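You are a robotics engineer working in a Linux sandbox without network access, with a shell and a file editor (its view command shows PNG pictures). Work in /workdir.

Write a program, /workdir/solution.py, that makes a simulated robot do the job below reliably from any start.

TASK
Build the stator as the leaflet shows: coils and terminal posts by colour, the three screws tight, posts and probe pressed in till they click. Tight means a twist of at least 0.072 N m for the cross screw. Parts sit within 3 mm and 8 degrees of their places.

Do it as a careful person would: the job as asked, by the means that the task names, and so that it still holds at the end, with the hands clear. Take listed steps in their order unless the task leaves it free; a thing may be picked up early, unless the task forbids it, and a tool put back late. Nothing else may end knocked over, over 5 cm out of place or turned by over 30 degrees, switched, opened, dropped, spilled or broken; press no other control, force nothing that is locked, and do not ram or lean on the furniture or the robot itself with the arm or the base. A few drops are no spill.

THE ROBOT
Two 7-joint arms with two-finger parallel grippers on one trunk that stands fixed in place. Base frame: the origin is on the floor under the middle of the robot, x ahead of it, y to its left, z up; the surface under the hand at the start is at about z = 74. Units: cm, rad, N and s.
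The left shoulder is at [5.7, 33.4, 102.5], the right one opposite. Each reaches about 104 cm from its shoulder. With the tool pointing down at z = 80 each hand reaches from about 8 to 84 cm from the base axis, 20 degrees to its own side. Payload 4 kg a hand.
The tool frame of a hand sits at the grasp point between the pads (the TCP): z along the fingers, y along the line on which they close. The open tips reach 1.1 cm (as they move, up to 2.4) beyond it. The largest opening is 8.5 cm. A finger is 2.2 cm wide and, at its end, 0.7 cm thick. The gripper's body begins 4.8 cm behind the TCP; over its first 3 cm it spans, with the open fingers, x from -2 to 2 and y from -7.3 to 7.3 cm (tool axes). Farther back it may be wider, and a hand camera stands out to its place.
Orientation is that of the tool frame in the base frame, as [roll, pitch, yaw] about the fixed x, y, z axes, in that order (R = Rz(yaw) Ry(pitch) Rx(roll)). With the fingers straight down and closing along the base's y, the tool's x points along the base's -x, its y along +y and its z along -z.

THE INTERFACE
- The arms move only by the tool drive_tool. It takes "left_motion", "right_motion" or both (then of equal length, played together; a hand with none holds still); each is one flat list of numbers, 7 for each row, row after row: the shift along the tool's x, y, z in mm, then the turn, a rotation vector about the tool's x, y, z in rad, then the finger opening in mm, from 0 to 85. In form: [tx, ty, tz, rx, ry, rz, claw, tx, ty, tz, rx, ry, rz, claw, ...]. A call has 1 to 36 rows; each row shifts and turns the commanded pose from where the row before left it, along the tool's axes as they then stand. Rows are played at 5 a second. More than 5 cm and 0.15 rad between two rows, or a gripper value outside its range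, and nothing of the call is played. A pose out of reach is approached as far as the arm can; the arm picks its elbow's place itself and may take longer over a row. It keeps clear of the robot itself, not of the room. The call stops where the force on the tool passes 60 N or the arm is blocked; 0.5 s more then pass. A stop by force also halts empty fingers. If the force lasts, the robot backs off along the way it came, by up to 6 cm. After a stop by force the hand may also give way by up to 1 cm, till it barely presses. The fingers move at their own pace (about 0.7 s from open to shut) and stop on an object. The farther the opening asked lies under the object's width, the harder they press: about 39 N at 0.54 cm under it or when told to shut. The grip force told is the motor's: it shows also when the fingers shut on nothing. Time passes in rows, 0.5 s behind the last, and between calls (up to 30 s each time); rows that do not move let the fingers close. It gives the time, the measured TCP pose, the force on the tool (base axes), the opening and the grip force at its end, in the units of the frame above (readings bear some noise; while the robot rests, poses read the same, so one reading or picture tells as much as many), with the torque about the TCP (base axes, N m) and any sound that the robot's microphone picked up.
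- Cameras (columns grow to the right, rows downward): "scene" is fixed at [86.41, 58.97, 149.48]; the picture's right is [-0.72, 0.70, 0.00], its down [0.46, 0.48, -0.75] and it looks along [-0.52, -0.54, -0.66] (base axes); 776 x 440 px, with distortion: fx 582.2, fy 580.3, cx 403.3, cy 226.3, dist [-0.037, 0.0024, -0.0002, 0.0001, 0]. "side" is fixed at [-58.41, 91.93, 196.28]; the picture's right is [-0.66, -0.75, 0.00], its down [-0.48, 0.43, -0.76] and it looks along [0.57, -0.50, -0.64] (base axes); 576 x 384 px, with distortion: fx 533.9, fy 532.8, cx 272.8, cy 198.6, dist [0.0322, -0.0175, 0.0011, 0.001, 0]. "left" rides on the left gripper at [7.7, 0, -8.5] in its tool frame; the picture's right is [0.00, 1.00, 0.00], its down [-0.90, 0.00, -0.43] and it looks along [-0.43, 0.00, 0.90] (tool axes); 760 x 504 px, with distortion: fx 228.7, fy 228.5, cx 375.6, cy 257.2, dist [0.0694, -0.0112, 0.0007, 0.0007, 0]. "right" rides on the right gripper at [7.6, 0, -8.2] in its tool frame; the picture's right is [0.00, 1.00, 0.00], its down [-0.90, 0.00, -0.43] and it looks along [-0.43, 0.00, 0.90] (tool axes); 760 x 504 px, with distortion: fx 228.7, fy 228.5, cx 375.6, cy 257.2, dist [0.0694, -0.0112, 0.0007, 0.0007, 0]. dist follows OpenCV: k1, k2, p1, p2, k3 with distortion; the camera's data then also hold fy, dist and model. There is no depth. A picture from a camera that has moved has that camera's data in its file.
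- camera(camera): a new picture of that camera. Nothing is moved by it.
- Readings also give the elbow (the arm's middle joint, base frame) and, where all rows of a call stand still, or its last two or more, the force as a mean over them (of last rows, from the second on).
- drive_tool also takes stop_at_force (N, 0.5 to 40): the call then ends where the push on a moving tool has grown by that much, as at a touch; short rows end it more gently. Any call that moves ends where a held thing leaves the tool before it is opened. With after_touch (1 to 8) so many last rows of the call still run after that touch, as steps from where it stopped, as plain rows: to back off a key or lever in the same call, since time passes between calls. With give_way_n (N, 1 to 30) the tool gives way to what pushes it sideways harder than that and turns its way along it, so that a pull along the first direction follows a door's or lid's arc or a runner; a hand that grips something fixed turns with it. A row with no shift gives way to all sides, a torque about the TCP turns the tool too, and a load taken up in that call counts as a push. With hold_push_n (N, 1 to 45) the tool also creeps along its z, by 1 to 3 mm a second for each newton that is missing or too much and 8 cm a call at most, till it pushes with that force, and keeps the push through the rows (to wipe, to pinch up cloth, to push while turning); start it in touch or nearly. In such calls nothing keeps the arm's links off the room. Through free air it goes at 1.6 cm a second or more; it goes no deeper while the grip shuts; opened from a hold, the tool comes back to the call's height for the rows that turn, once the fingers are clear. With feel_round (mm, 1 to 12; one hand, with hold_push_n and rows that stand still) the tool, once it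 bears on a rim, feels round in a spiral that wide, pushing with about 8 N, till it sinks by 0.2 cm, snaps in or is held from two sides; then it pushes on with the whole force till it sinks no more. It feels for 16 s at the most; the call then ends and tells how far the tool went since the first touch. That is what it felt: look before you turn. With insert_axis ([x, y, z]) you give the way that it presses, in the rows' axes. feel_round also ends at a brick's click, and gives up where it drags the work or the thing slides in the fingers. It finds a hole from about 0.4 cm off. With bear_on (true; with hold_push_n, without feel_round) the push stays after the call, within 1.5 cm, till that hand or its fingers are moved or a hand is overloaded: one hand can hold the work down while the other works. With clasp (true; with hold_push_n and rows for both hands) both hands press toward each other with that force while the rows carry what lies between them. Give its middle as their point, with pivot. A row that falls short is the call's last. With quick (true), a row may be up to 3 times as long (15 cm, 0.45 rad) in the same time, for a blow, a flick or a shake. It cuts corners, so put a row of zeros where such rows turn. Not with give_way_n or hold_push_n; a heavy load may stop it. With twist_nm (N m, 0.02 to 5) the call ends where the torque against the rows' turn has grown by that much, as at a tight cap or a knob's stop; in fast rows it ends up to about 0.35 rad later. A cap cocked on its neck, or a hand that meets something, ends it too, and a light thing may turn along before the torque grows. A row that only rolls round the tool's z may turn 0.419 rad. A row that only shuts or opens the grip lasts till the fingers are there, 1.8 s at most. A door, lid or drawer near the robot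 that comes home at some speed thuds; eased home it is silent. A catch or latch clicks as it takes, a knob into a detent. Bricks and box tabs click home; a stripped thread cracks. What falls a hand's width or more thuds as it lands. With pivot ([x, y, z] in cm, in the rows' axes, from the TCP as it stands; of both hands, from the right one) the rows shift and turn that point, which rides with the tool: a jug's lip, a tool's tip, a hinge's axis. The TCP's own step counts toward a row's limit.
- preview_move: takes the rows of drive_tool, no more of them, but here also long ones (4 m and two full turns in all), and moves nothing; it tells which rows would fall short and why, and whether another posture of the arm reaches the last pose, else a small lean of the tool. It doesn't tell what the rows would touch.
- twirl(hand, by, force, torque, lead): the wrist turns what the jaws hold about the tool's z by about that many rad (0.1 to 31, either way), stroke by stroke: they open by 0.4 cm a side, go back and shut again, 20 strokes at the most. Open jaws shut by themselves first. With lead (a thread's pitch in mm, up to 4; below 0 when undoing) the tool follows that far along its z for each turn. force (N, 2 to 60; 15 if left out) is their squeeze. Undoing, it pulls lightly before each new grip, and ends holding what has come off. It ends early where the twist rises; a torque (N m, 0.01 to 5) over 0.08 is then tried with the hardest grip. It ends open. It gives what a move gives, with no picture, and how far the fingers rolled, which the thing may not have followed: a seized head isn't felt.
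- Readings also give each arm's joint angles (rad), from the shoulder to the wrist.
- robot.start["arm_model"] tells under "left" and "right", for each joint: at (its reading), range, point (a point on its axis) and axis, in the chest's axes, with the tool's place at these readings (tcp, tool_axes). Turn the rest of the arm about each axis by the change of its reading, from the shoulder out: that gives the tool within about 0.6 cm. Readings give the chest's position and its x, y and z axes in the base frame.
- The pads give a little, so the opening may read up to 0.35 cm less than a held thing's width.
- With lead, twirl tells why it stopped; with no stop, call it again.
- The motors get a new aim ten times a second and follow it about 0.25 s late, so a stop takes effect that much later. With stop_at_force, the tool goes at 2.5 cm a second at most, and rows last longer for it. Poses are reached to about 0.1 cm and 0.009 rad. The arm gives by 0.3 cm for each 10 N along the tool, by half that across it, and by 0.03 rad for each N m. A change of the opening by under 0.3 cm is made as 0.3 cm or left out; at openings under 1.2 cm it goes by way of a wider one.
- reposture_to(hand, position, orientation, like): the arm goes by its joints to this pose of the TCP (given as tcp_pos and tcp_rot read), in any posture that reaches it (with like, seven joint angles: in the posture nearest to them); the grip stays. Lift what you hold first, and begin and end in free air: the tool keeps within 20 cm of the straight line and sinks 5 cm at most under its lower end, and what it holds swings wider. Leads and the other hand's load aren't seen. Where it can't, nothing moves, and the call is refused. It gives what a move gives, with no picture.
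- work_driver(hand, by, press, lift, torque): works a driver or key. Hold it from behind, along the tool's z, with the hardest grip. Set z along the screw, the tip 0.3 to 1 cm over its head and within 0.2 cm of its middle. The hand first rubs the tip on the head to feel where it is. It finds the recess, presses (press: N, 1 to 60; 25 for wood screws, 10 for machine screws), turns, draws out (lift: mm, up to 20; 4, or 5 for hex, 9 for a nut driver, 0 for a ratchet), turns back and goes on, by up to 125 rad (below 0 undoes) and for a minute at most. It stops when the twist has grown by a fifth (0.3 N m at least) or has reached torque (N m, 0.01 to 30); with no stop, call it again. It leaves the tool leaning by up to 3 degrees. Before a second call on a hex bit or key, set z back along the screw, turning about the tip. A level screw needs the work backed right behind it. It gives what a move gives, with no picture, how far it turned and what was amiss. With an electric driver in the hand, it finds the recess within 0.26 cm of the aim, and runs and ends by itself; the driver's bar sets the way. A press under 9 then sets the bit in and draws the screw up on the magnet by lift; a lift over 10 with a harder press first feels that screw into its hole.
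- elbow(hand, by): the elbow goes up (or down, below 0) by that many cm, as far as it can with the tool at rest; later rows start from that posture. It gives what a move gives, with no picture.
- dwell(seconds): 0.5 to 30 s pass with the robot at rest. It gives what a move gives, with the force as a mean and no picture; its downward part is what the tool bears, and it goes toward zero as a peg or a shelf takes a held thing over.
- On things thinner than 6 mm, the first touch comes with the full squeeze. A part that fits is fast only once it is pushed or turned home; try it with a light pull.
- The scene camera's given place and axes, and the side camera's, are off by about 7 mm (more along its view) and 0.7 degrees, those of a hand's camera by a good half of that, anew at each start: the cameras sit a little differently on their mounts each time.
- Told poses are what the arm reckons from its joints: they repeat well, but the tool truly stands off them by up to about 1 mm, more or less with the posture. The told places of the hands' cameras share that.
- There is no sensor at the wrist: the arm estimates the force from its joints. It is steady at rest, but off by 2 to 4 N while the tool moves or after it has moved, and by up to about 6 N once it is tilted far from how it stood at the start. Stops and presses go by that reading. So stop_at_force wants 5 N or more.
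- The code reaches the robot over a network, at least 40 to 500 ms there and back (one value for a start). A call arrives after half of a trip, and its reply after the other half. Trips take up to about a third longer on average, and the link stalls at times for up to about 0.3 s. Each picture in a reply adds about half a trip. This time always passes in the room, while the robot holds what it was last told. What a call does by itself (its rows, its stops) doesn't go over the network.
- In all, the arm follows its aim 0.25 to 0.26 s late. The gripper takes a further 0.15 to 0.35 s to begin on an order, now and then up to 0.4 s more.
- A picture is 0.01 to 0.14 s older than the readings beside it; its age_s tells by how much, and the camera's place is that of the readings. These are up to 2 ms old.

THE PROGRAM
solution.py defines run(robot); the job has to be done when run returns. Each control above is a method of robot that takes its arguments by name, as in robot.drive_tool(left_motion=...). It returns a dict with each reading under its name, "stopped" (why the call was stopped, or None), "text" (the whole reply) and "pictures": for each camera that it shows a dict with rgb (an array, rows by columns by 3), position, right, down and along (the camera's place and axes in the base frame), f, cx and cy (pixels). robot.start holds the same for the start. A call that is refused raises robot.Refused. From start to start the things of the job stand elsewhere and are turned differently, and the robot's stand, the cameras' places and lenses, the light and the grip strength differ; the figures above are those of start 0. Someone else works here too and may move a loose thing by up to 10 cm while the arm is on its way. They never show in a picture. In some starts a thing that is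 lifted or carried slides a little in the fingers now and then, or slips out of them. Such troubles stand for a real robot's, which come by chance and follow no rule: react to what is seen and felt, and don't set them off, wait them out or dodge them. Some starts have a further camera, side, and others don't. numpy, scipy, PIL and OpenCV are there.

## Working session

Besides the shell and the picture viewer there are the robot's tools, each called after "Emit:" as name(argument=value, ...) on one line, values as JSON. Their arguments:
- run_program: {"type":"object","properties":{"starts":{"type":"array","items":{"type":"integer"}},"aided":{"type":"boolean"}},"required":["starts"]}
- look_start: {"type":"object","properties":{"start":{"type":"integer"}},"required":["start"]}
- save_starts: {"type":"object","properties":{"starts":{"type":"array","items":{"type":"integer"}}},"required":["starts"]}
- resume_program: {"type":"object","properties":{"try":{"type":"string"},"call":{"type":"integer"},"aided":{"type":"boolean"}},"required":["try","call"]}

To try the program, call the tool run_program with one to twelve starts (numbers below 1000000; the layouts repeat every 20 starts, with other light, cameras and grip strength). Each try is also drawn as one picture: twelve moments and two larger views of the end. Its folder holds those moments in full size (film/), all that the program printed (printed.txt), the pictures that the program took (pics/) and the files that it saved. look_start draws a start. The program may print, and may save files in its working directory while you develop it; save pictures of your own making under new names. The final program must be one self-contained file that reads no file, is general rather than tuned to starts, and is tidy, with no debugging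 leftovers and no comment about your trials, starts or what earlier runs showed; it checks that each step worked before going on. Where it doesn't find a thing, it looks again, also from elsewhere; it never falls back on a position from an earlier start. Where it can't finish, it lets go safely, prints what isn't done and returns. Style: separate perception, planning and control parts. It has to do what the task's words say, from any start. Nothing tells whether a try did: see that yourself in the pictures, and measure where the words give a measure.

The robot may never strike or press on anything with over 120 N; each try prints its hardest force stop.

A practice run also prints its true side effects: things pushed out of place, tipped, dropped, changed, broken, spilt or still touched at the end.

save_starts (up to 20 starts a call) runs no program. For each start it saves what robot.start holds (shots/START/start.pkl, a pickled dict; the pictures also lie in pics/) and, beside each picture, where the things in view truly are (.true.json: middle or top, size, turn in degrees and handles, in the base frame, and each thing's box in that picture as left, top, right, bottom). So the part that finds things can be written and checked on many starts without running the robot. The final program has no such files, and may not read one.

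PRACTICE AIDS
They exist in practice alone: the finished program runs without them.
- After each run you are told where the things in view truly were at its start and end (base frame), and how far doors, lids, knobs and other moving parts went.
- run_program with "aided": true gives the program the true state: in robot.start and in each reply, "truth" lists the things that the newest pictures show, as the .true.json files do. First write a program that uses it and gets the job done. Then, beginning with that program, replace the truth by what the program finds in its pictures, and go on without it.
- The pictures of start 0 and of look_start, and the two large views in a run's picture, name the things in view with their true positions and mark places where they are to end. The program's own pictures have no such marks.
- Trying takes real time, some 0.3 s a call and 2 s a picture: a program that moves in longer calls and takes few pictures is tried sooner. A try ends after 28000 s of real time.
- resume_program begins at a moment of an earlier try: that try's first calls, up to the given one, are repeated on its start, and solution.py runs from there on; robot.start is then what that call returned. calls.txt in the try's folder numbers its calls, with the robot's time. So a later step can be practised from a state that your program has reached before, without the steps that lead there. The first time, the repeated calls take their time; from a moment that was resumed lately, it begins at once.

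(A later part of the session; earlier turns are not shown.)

View /workdir/tmp/m.png

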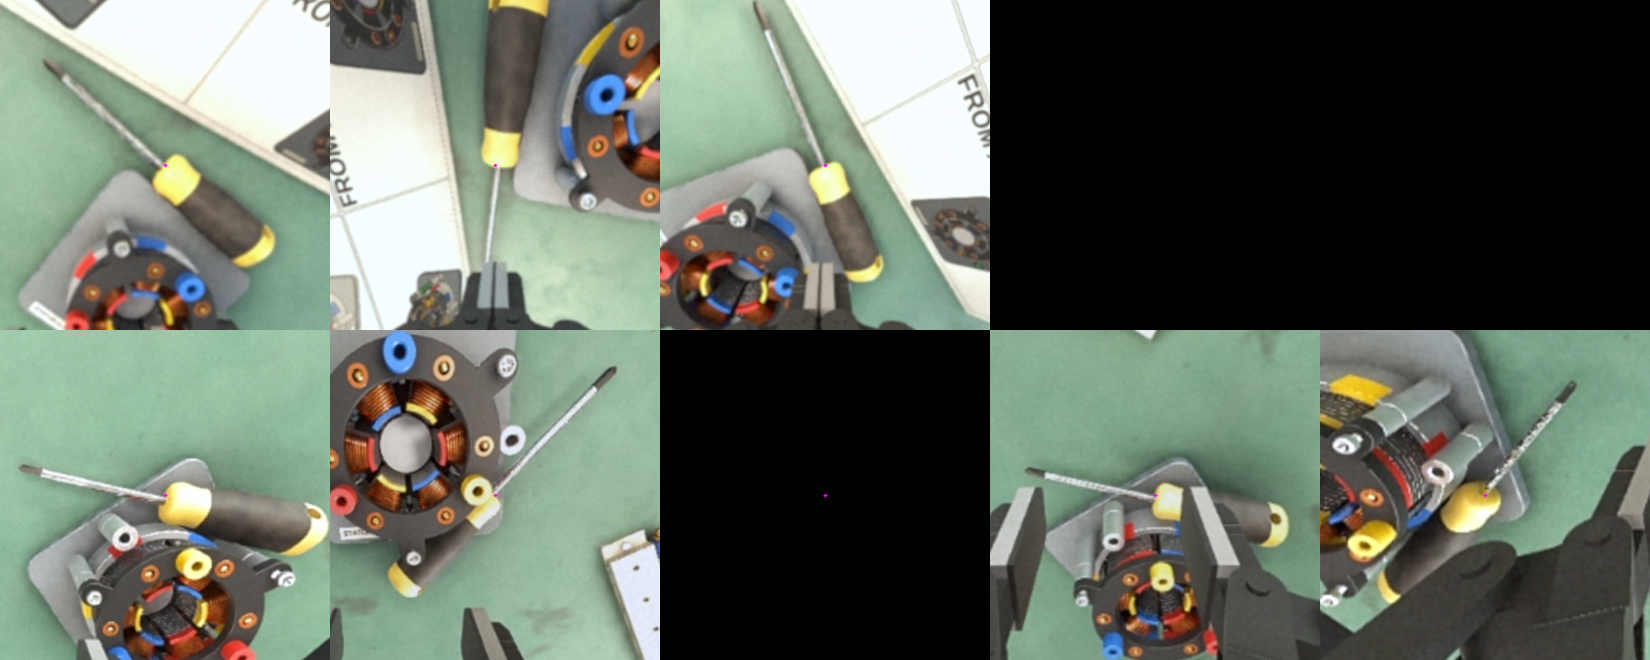

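```bash
cd /workdir && ls && wc -l src/*.py
```

```text
dev
log.txt
pics
runs
shots
solution.py
src
start0
tmp
   262 src/10_common.py
   364 src/20_views.py
   302 src/22_shapes.py
   464 src/24_scene.py
   244 src/30_planning.py
   267 src/32_tasks.py
   223 src/40_control.py
   130 src/42_lookout.py
   267 src/44_handler.py
   348 src/50_job.py
  2871 total
```

```bash
cd /workdir && cat src/10_common.py src/20_views.py
```

```text
"""Builds the stator of the leaflet: six coils, the ring, three screws, three posts and the probe.

Units are cm, rad, N and s. Poses are 4 x 4 matrices, in the base frame unless said otherwise.
The file has five parts: geometry, perception, planning, control and the job.
"""
import contextlib
import copy
import heapq
import itertools
import re
import warnings
from collections import Counter
from dataclasses import dataclass, replace
from functools import partial

import cv2
import numpy as np
from scipy.spatial.transform import Rotation

# ======================================================================================
# Geometry: poses, and the shapes of the hand and the parts
# ======================================================================================

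UP = np.array([0.0, 0.0, 1.0])
DOWN = np.diag([-1.0, 1.0, -1.0])
rad = np.radians


def frame(axes=np.eye(3), origin=(0, 0, 0)):
    pose = np.eye(4)
    pose[:3, :3] = axes
    pose[:3, 3] = origin
    return pose


def shift(x=0.0, y=0.0, z=0.0):
    return frame(origin=(x, y, z))


def turn(x=0.0, y=0.0, z=0.0):
    return frame(cv2.Rodrigues(np.array([x, y, z], float))[0])


def step(six):
    """The pose of a shift and a rotation vector."""
    return shift(*six[:3]) @ turn(*six[3:])


def upright(x, y, z, yaw=0.0):
    return shift(x, y, z) @ turn(z=yaw)


def raised(pose, height):
    return shift(z=height) @ pose


def about(pivot, motion):
    """A motion carried out around a point."""
    return shift(*pivot) @ motion @ shift(*-np.asarray(pivot))


def leaned(pose, pivot, toward, angle):
    """The pose tipped about a pivot, so that what is above the pivot comes nearer to a point."""
    return about(pivot, turn(*(angle * unit(np.cross(UP, toward - pivot))))) @ pose


def along(axis, origin, hint=UP):
    """A frame with its z along the axis and its x as near to the hint as can be."""
    z = unit(axis)
    if abs(z @ unit(hint)) > 0.999:
        hint = np.roll(hint, 1)
    y = unit(np.cross(z, hint))
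    return frame(np.c_[np.cross(y, z), y, z], origin)


def inverse(pose):
    return frame(pose[:3, :3].T, -pose[:3, :3].T @ pose[:3, 3])


def apply(pose, points):
    return np.asarray(points, float) @ pose[:3, :3].T + pose[:3, 3]


def unit(vectors):
    vectors = np.asarray(vectors, float)
    return vectors / np.maximum(np.linalg.norm(vectors, axis=-1, keepdims=True), 1e-9)


def polar(radius, angle, z=0.0):
    return np.stack(np.broadcast_arrays(radius * np.cos(angle), radius * np.sin(angle), z), -1)


def wrap(angle):
    return (angle + np.pi) % (2 * np.pi) - np.pi


def yaw_of(pose):
    return np.arctan2(pose[1, 0], pose[0, 0])


def distance(a, b):
    """Level distance between points."""
    return np.linalg.norm(np.asarray(a, float)[..., :2] - np.asarray(b, float)[..., :2], axis=-1)


def angle_between(a, b):
    return np.arccos(np.clip(unit(a) @ unit(b), -1, 1))


def rotation_between(a, b):
    """The rotation vector from pose a to pose b, in the axes of a."""
    return Rotation.from_matrix(a[:3, :3].T @ b[:3, :3]).as_rotvec()


def apart(a, b):
    """Distance and angle between two poses."""
    return np.linalg.norm(a[:3, 3] - b[:3, 3]), np.linalg.norm(rotation_between(a, b))


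def between(a, b, count):
    """Evenly spaced poses after a, up to b."""
    rotation = rotation_between(a, b)
    return [shift(*(t * (b[:3, 3] - a[:3, 3]))) @ a @ turn(*(t * rotation))
            for t in np.arange(1, count + 1) / count]


def solid(outline, low, high):
    """The planes (normal, offset) of an upright prism over a convex anticlockwise outline."""
    outline = np.asarray(outline, float)[:, :2]
    sides = np.roll(outline, -1, 0) - outline
    normals = unit(np.c_[sides[:, 1], -sides[:, 0], np.zeros(len(sides))])
    return np.c_[np.r_[normals, [-UP, UP]], np.r_[(normals[:, :2] * outline).sum(1), -low, high]]


def box(low, high):
    return solid([high[:2], (low[0], high[1]), low[:2], (high[0], low[1])], low[2], high[2])


def drum(centre, radius, low, high):
    return solid(centre + polar(1.02 * radius, np.arange(12) * np.pi / 6), low, high)


def placed(pose, solids):
    turned = [planes[:, :3] @ pose[:3, :3].T for planes in solids]
    return [np.c_[normals, planes[:, 3] + normals @ pose[:3, 3]] for normals, planes in zip(turned, solids)]


def place_balls(poses, balls):
    poses = np.reshape(poses, (-1, 4, 4))
    centres = balls[:, :3] @ poses[:, :3, :3].transpose(0, 2, 1) + poses[:, None, :3, 3]
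    return np.concatenate([centres, np.broadcast_to(balls[:, 3:], centres.shape[:2] + (1,))], 2)


def room_from(solids, points):
    """About how far each point lies outside the nearest solid."""
    room = np.full(np.shape(points)[:-1], np.inf)
    for planes in solids:
        room = np.minimum(room, (points @ planes[:, :3].T - planes[:, 3]).max(-1))
    return room


def crosses(solids, eye, points, slack=0.0):
    """Which lines from the eye to the points pass through a solid."""
    ways = np.asarray(points, float) - eye
    crossed = np.zeros(ways.shape[:-1], bool)
    for planes in solids:
        rates = ways @ planes[:, :3].T
        times = (planes[:, 3] + slack - planes[:, :3] @ eye) / np.where(np.abs(rates) < 1e-9, 1e-9, rates)
        entering = rates <= -1e-9
        crossed |= np.where(entering, times, 0).max(-1) < np.where(entering, 1, times).min(-1).clip(max=1)
    return crossed


PAD_HALF_WIDTH, PAD_THICKNESS, PAD_LENGTH, WIDEST = 1.1, 0.72, 3.75, 8.5


def fingertip(gap):
    """How far the tips reach beyond the TCP at an opening."""
    return 2.42 + 0.869 * (np.sqrt(5.715 ** 2 - (gap / 2 - 0.364) ** 2) - 5.703)


# The housing's frame lies on the bench under the stator's axis, with the probe's pillar on x.
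# Seated coils share that axis; the seated ring shares the frame, lifted onto the pillars.
PLATE_HALF, PLATE_TOP, RIM_TOP, PILLAR_TOP = 7.3, 1.2, 3.86, 6.5
POCKETS = {"red": rad([0, 180]), "yellow": rad([60, 240]), "blue": rad([120, 300])}
EARS, EAR_CIRCLE = rad([35, 145, 270]), 6.1
SOCKETS = {"blue": rad(90), "red": rad(210), "yellow": rad(330)}
SOCKET_CIRCLE, SOCKET_TOP = 4.4, 1.87
PROBE_HOLE = np.array([6.3, 0.0, 5.45])
RING_INNER, RING_OUTER, RING_TOP = 3.51, 5.21, 0.8
COIL_INNER, COIL_OUTER, COIL_TOP, PIN_CIRCLE, PIN_TOP = 2.04, 4.63, 5.17, 4.3, 6.2
COIL_MIDDLE = np.array([3.3, 0.0, 3.0])
# A coil's yoke and shoe: inner and outer radius, half angle, and the heights between which the caps lie.
YOKE = (3.89, COIL_OUTER, rad(26.6), (0, 0.55, 4.32, COIL_TOP))
SHOE = (COIL_INNER, 2.35, rad(24.5), (0, 0.6, 4.3, 4.95))
COIL_WIDTH, COIL_GRIP, COIL_SEAT = 2.77, 3.4, 1.3
RACK_LENGTH, RACK_WIDTH, RACK_TOP, RACK_FLOOR = 24.7, 3.4, 1.3, 0.4
RACK_HOLES = np.array([(3.6 * k, 0, RACK_TOP) for k in range(-3, 4)])
LEAFLET_WIDTH, LEAFLET_FOOT, LEAFLET_TOP = 42.0, np.array([-9.4, 0, 0]), np.array([5.4, 0, 26.5])
BENCH, BENCH_COLOUR = 74.0, (0.81, 1.0, 0.86)


@dataclass(frozen=True)
class Peg:
    """A turned part. Its frame has the origin at the tip and z towards the head.

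    A section is (from, to, radius, material). Waist is where a hand grips it crosswise, and neck is
    how far the fingertips reach down when a hand takes it by the head. It lies with its middle
    at a height above the bench, and tilted by lean.
    """
    name: str
    sections: tuple
    waist: float
    neck: float
    height: float = 0.7
    lean: float = 0.0

    @property
    def length(self):
        return self.sections[-1][1]

    @property
    def radius(self):
        return max(section[2] for section in self.sections)

    @property
    def middle(self):
        return np.array([0.0, 0.0, self.length / 2])

    def width(self, first, last):
        """The greatest diameter between two heights."""
        return 2 * max(radius for low, high, radius, _ in self.sections if low < last and high > first)


SCREW = Peg("screw", ((0, 1.6, 0.21, "steel"), (1.6, 2.0, 0.43, "steel")), 0.05, 1.5, 0.335, rad(9))
PROBE = Peg("probe", ((0, 2.4, 0.28, "steel"), (2.4, 3.0, 0.7, "steel"), (3.0, 5.4, 0.62, "green")), 1.05, 4.4)
POSTS = {colour: Peg(colour + " post", ((0, 0.9, 0.25, "brass"), (0.9, 2.5, 0.7, colour),
                                        (2.5, 2.75, 0.45, "brass"), (2.75, 3.4, 0.25, "brass")), -0.33, 1.35)
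         for colour in SOCKETS}
DRIVER = Peg("screwdriver", ((0, 1.5, 0.27, "dark"), (1.5, 10.2, 0.27, "steel"), (10.2, 12.7, 1.33, "yellow"),
                             (12.7, 14.5, 1.36, "dark"), (14.5, 18.85, 1.62, "dark"), (18.85, 20.4, 1.68, "yellow")),
             12.3, 13.8, 1.17, rad(3.3))


class Setback(Exception):
    """A step didn't work; it may be tried again."""


class Refusal(Setback):
    """The robot wouldn't make a move."""


class Missing(Setback):
    """A thing isn't anywhere to be seen."""


class Lost(Setback):
    """A thing has got away, from where it was last."""

    def __init__(self, thing):
        super().__init__(f"the {thing.kind.name} has got away")
        self.thing = thing


# ======================================================================================
# Perception: pictures, coarse search by colour, fine fit to edges
# ======================================================================================

CONTRASTS = {"red": (1, -0.7, -0.3), "yellow": (0.6, 0.4, -1), "brass": (0.6, 0.4, -1),
             "blue": (-0.7, -0.3, 1), "green": (-0.7, 1, -0.3), "copper": (1, -0.2, -0.6),
             "pale": (0.35, 0.35, 0.35), "dark": (-0.35, -0.35, -0.35), "grey": (0.6, -1.3, 0.6),
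             "steel": (0, 0, 0)}


def ramp(values, zero, one):
    return np.clip((values - zero) / (one - zero), 0, 1)


def hand_solids(gap):
    """The parts of a hand that hide things from a camera, in the tool frame."""
    tip, half = fingertip(gap), gap / 2
    finger = [((-1.1, half + 0.03, tip - PAD_LENGTH), (1.1, half + 0.67, tip - 0.35)),
              ((-0.7, half + 0.03, tip - 1), (0.7, half + 0.67, tip - 0.03)),
              ((-1.5, half + 0.1, tip - 6), (1.5, half + 2.3, tip - 3.3)),
              ((-2.0, half + 0.1, -9), (2.0, 7.4, tip - 4.9))]
    mirrored = [((a[0], -b[1], a[2]), (b[0], -a[1], b[2])) for a, b in finger]
    return [box(*corners) for corners in finger + mirrored + [((-3.8, -4.3, -16), (2.6, 4.3, -4.7))]]


class Mount:
    """Where a hand's camera sits on the tool as told, by how much that is off, and its white balance."""

    def __init__(self):
        self.readings, self.error, self.gains = [], np.zeros(6), np.ones(3, np.float32)

    def tool_for(self, camera, tool):
        """The tool's pose by way of the camera's, which is told more finely."""
        self.readings.append(inverse(tool) @ camera)
        mean = np.mean(self.readings, 0)
        return camera @ inverse(frame(Rotation.from_matrix(mean[:3, :3]).as_matrix(), mean[:3, 3]))


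class View:
    """A picture from a hand's camera, with the means to relate it to the room."""

    def __init__(self, picture, tool, gap, mount):
        axes = np.c_[picture["right"], picture["down"], picture["along"]]
        self.told = frame(Rotation.from_matrix(axes).as_matrix(), picture["position"])
        self.tool, self.gap, self.mount = mount.tool_for(self.told, tool), gap, mount
        self.screens = placed(self.tool, hand_solids(gap))
        self.rgb = np.asarray(picture["rgb"])
        self.size = np.array(self.rgb.shape[1::-1])
        self.focal = np.array([picture["f"], picture.get("fy", picture["f"])])
        self.centre = np.array([picture["cx"], picture["cy"]])
        self.distortion = np.array(picture.get("dist", np.zeros(5)), float)
        self.maps, self.mask = {}, None

    @property
    def image(self):
        if "image" not in self.maps:
            self.maps["image"] = brightened(self.rgb * self.mount.gains)
        return self.maps["image"]

    @property
    def camera(self):
        return self.told @ step(self.mount.error)

    @property
    def eye(self):
        return self.camera[:3, 3]

    def pixels(self, local):
        """Where points given in the camera's frame show; far off if they don't."""
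        depth = np.maximum(local[..., 2], 1e-3)
        x, y = local[..., 0] / depth, local[..., 1] / depth
        k1, k2, p1, p2, k3 = self.distortion
        squared = np.minimum(x * x + y * y, 4.0)
        scale = 1 + squared * (k1 + squared * (k2 + squared * k3))
        bent = np.stack([x * scale + 2 * p1 * x * y + p2 * (squared + 2 * x * x),
                         y * scale + 2 * p2 * x * y + p1 * (squared + 2 * y * y)], -1)
        return bent * self.focal + self.centre

    def project(self, points):
        return self.pixels(apply(inverse(self.camera), points))

    def rays(self, pixels):
        pixels = np.asarray(pixels, float)
        local = np.ones(pixels.shape[:-1] + (3,))
        local[..., :2] = (pixels - self.centre) / self.focal
        for _ in range(6):
            local[..., :2] += 0.85 * (pixels - self.pixels(local)) / self.focal
        return local @ self.camera[:3, :3].T

    def on_plane(self, pixels, height):
        rays = self.rays(pixels)
        return self.eye + rays * ((height - self.eye[2]) / np.minimum(rays[..., 2], -1e-3))[..., None]

    def behind(self, solids):
        """The same view, with more things in the way."""
        view = copy.copy(self)
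        view.screens, view.mask = self.screens + list(solids), None
        return view

    def sees(self, points, slack=0.0):
        """Which points lie in the picture with nothing in front of them."""
        pixels = self.project(points)
        return ((pixels > 3) & (pixels < self.size - 4)).all(-1) & ~crosses(self.screens, self.eye, points, slack)

    @property
    def clear(self):
        """Which pixels look past all that is in the way."""
        if self.mask is None:
            self.mask = 1 - self.covered(self.screens, 4, 0.08)
        return self.mask

    def covered(self, solids, stride, slack):
        """Which pixels show some solids."""
        pixels = np.stack(np.meshgrid(*(np.arange((stride - 1) / 2, n, stride) for n in self.size)), -1)
        hit = crosses(solids, self.eye, self.eye + 90 * self.rays(pixels), slack)
        return cv2.resize(hit.astype(np.uint8), tuple(self.size), interpolation=cv2.INTER_NEAREST)

    def against(self, solids):
        """The same view, with some solids passing for bench."""
        view, covered = self.behind(solids), self.covered(solids, 2, 0.1) > 0
        bench, steel = self.material("bench"), self.material("steel")
        view.mask = self.clear
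        view.maps = {**self.maps, "bench": np.where(covered, 255, bench),
                     "steel": np.where(covered, np.minimum(steel, 110), steel)}
        return view

    def material(self, name):
        """How much each pixel looks like a material, from 0 to 255."""
        if name not in self.maps:
            self.maps.update({key: (255 * values).astype(np.uint8)
                              for key, values in material_maps(self.image).items()})
        return self.maps[name]

    def shows(self, name, pixels):
        """How much some pixels look like a material, from 0 to 1; "not ..." is the opposite."""
        if name.startswith("not "):
            return 1 - self.shows(name[4:], pixels)
        return self.sample(self.material(name), pixels) / 255

    def sample(self, image, pixels, method=cv2.INTER_LINEAR):
        flat = np.clip(pixels, -10, 5000).astype(np.float32).reshape(-1, 2)
        padded = np.resize(flat, (-(-len(flat) // 256), 256, 2))
        values = cv2.remap(image, padded, None, method, borderMode=cv2.BORDER_REPLICATE)
        return values.reshape((-1,) + image.shape[2:])[:len(flat)].reshape(pixels.shape[:-1] + image.shape[2:])


def greenness(image):
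    return 1 - (image[..., 0] + image[..., 2]) / (2 * image[..., 1] + 1)


def brightened(rgb):
    """The picture, smoothed, and made brighter if the bench looks dim."""
    image = cv2.GaussianBlur(rgb.astype(np.float32), (0, 0), 0.5)
    pixels = image[::6, ::6].reshape(-1, 3)
    bench = pixels[(np.abs(greenness(pixels) - 0.2) < 0.1) & (pixels.argmax(1) == 1), 1]
    return image * float(np.clip(175 / np.median(bench), 1, 1.5)) if len(bench) > 500 else image


def material_maps(image):
    hue, saturation, value = cv2.split(cv2.cvtColor(image, cv2.COLOR_RGB2HSV))
    green = greenness(image)

    def hued(middle, half):
        return ramp(np.abs((hue - middle + 180) % 360 - 180), half + 8, half) * ramp(value, 35, 65)

    vivid = ramp(saturation, 0.25, 0.42)
    bench = (ramp(np.abs(hue - 135), 60, 45) * ramp(green, 0.06, 0.12) * ramp(green, 0.42, 0.34)
             * ramp(value, 50, 80))
    grey = ramp(saturation, 0.3, 0.18) * ramp(green, 0.12, 0.06)
    glaring = hued(62, 16) * ramp(saturation, 0.15, 0.25) * ramp(value, 215, 240)
    return {"red": hued(358, 10) * vivid, "yellow": np.maximum(hued(52, 9) * vivid, glaring),
            "blue": hued(214, 14) * vivid,
            "green": hued(130, 16) * ramp(green, 0.32, 0.42), "copper": hued(22, 11) * vivid,
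            "brass": np.maximum(hued(48, 18) * ramp(saturation, 0.1, 0.25), 0.4 * grey), "bench": bench, "grey": grey,
            "pale": ramp(value, 160, 205) * grey, "dark": ramp(value, 150, 115) * (1 - bench),
            "steel": ramp(saturation, 0.3, 0.2) * ramp(green, 0.15, 0.08)}


@dataclass
class Pattern:
    """Groups of points on a part with the material that shows there; a search starts at the anchors."""
    anchor: str
    anchors: np.ndarray
    marks: list
    yaws: int = 36

    @property
    def size(self):
        return max(np.abs(points[:, :2]).max() for _, points in self.marks)


def agreement(views, pattern, places, floor):
    """How well a pattern fits at each place (x, y, yaw) on a floor, from 0 to 1."""
    cos, sin = np.cos(places[:, 2:]), np.sin(places[:, 2:])
    logs = []
    for material, points in pattern.marks:
        x, y, z = np.transpose(points)
        spots = np.stack(np.broadcast_arrays(
            places[:, :1] + cos * x - sin * y, places[:, 1:2] + sin * x + cos * y, floor + z), -1)
        seen = matched = 0
        for view in views:
            pixels = view.project(spots)
            clear = 1.0 * view.sample(view.clear, pixels) * ((pixels > 0) & (pixels < view.size)).all(-1)
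            seen, matched = seen + clear, matched + clear * view.shows(material, pixels)
        values = (matched + 0.3 * np.maximum(1 - seen, 0)) / np.maximum(seen, 1)
        logs.append(np.log(0.04 + 0.96 * values.mean(1)))
    return np.exp(np.mean(logs, 0))


def climb(views, pattern, place, floor, stride=0.4):
    """The best place near a given one, with its agreement."""
    moves = np.array(list(itertools.product((0, -1, 1), repeat=3)), float)
    moves[:, 2] /= pattern.size
    while True:
        places = place + stride * moves
        scores = agreement(views, pattern, places, floor)
        best = np.argmax(scores)
        if scores[best] > scores[0] + 1e-3:
            place = places[best]
        elif stride > 0.06:
            stride /= 2
        else:
            return scores[0], place


def search(view, pattern, floor, allowed, most=1):
    """The best places of a pattern in a view, as (agreement, pose), best first."""
    rows, columns = np.nonzero(view.material(pattern.anchor) * view.clear > 127)
    spots = view.on_plane(np.c_[columns, rows], floor + pattern.anchors[0, 2])
    spots = spots[allowed(spots)]
    if not len(spots):
        return []
    for cell in (0.35, 0.5, 0.7, 1.0, 1.4, 2.0, 2.8):
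        _, groups, counts = np.unique(np.floor(spots[:, :2] / cell), axis=0, return_inverse=True,
                                      return_counts=True)
        if len(counts) * len(pattern.anchors) <= 350:
            break
    spots = np.c_[[np.bincount(groups.ravel(), spots[:, k]) / counts for k in (0, 1)]].T
    yaws = np.arange(pattern.yaws) * 2 * np.pi / pattern.yaws
    places = np.concatenate([np.c_[spots - apply(turn(z=yaw), anchor)[:2], np.full(len(spots), yaw)]
                             for yaw in yaws for anchor in pattern.anchors])
    scores = agreement([view], pattern, places, floor)
    climbed = []
    for _ in range(4 + 3 * most):
        best = np.argmax(scores)
        if scores[best] < 0.15:
            break
        climbed.append(climb([view], pattern, places[best], floor))
        scores[(distance(places, places[best]) < pattern.size / 3)
               & (np.abs(wrap(places[:, 2] - places[best, 2])) < 0.6)] = 0
    found = []
    for score, (x, y, yaw) in sorted(climbed, key=lambda pair: -pair[0]):
        if all(distance((x, y), pose[:3, 3]) > 0.7 * pattern.size for _, pose in found):
            found.append((score, upright(x, y, floor, yaw)))
    return found[:most]


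@dataclass
class Edges:
    """Points on edges. Seen along its tangent, each has its material on the left."""
    points: np.ndarray
    tangents: np.ndarray
    contrasts: np.ndarray

    def __getitem__(self, chosen):
        return Edges(self.points[chosen], self.tangents[chosen], self.contrasts[chosen])

    def moved(self, pose):
        return Edges(apply(pose, self.points), self.tangents @ pose[:3, :3].T, self.contrasts)


def joined(edges):
    return Edges(*(np.concatenate([getattr(part, name) for part in edges])
                   for name in ("points", "tangents", "contrasts")))


def arc(material, centre, radius, count, first=0.0, last=2 * np.pi):
    angles = first + (np.arange(count) + 0.5) / count * (last - first)
    return Edges(centre + polar(radius, angles), polar(np.sign(last - first), angles + np.pi / 2),
                 np.tile(CONTRASTS[material], (count, 1)))


def line(material, first, last, count):
    first, last = np.asarray(first, float), np.asarray(last, float)
    return Edges(first + (np.arange(count)[:, None] + 0.5) / count * (last - first),
                 np.tile(unit(last - first), (count, 1)), np.tile(CONTRASTS[material], (count, 1)))


def find_edges(view, pixels, normals, contrasts, reach):
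    """How far along each normal the likeliest edge lies, in pixels, and how sure that is."""
    offsets = np.arange(-reach - 1, reach + 1.01, 0.5)
    profiles = view.sample(view.image, pixels[:, None] + offsets[:, None] * normals[:, None], cv2.INTER_CUBIC)
    drops = profiles[:, :-2] - profiles[:, 2:]
    response = np.where(contrasts.any(1)[:, None], (drops * contrasts[:, None]).sum(2),
                        0.6 * np.linalg.norm(drops, axis=2))
    middle, offsets = response[:, 1:-1], offsets[2:-2]
    peaks = np.maximum(middle, 0) * (middle >= response[:, :-2]) * (middle >= response[:, 2:])
    best = np.argmax(peaks * np.exp(-0.5 * (offsets / reach) ** 2), 1)
    rows = np.arange(len(best))
    before, at, after = (response[rows, best + k] for k in range(3))
    fraction = np.clip(0.5 * (before - after) / np.minimum(before - 2 * at + after, -1e-6), -1, 1)
    return offsets[best] + 0.5 * fraction, ramp(peaks[rows, best], 3, 16)


def refine(sightings, spreads, reaches, first=0.0):
    """Finds the numbers that lay outlines onto the edges in pictures.

    A sighting is (view, outline, placing, hidden): placing maps the numbers to the outline's pose in the
    camera's frame, and hidden says whether hands can hide it. Spreads tell how far from zero the numbers
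    may be, and first where to begin. Gives the numbers, the share of edge points that then fit, and
    how sure each number is.
    """
    spreads = np.asarray(spreads, float)
    free = np.flatnonzero(spreads)
    numbers, share, sureness = np.zeros(len(spreads)) + first, 0.0, spreads.copy()
    for reach in reaches:
        slopes, offsets, weights = [], [], []
        for view, outline, placing, hidden in sightings:
            pose = placing(numbers)
            edges = outline(inverse(pose)[:3, 3])
            if hidden:
                edges = edges[view.sees(apply(view.camera @ pose, edges.points), 0.04)]
            if not len(edges.points):
                continue
            pixels = view.pixels(apply(pose, edges.points))
            tangents = unit(view.pixels(apply(pose, edges.points + 0.01 * edges.tangents)) - pixels)
            normals = tangents[:, ::-1] * [-1, 1]
            nudged = [view.pixels(apply(placing(numbers + 1e-4 * np.eye(len(numbers))[k]), edges.points))
                      for k in free]
            slopes.append(((np.array(nudged) - pixels) * normals).sum(2).T / 1e-4)
            offset, weight = find_edges(view, pixels, normals, edges.contrasts, reach)
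            offsets.append(offset)
            weights.append(weight)
        if sum(map(len, offsets)) < 6:
            return numbers, 0.0, spreads
        slopes, offsets, weights = map(np.concatenate, (slopes, offsets, weights))
        prior, change = np.diag((0.7 / spreads[free]) ** 2), np.zeros(len(free))
        for scale in np.geomspace(reach, 0.15 + 0.15 * reach, 8):
            robust = weights / (1 + ((offsets - slopes @ change) / scale) ** 2)
            system = slopes.T @ (slopes * robust[:, None]) + prior
            change = np.linalg.solve(system, slopes.T @ (robust * offsets) - prior @ numbers[free])
        numbers[free] += change
        share = np.mean(weights * (np.abs(offsets - slopes @ change) < 0.9))
        sureness[free] = 0.7 * np.sqrt(np.diag(np.linalg.inv(system)))
    return numbers, share, sureness


@dataclass
class Fit:
    pose: np.ndarray
    share: float
    sureness: np.ndarray


def fit(views, outline, pose, spreads, reaches=(5, 3, 2, 1.5), pivot=None):
    """Moves a pose, along and about the pivot's axes, till its outline fits the views."""
    pivot = shift(*pose[:3, 3]) if pivot is None else pivot
    rest = inverse(pivot) @ pose
    sightings = [(view, outline, lambda six, lead=inverse(view.camera) @ pivot: lead @ step(six) @ rest, True)
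                 for view in views]
    six, share, sureness = refine(sightings, spreads, reaches)
    return Fit(pivot @ step(six) @ rest, share, sureness)
```

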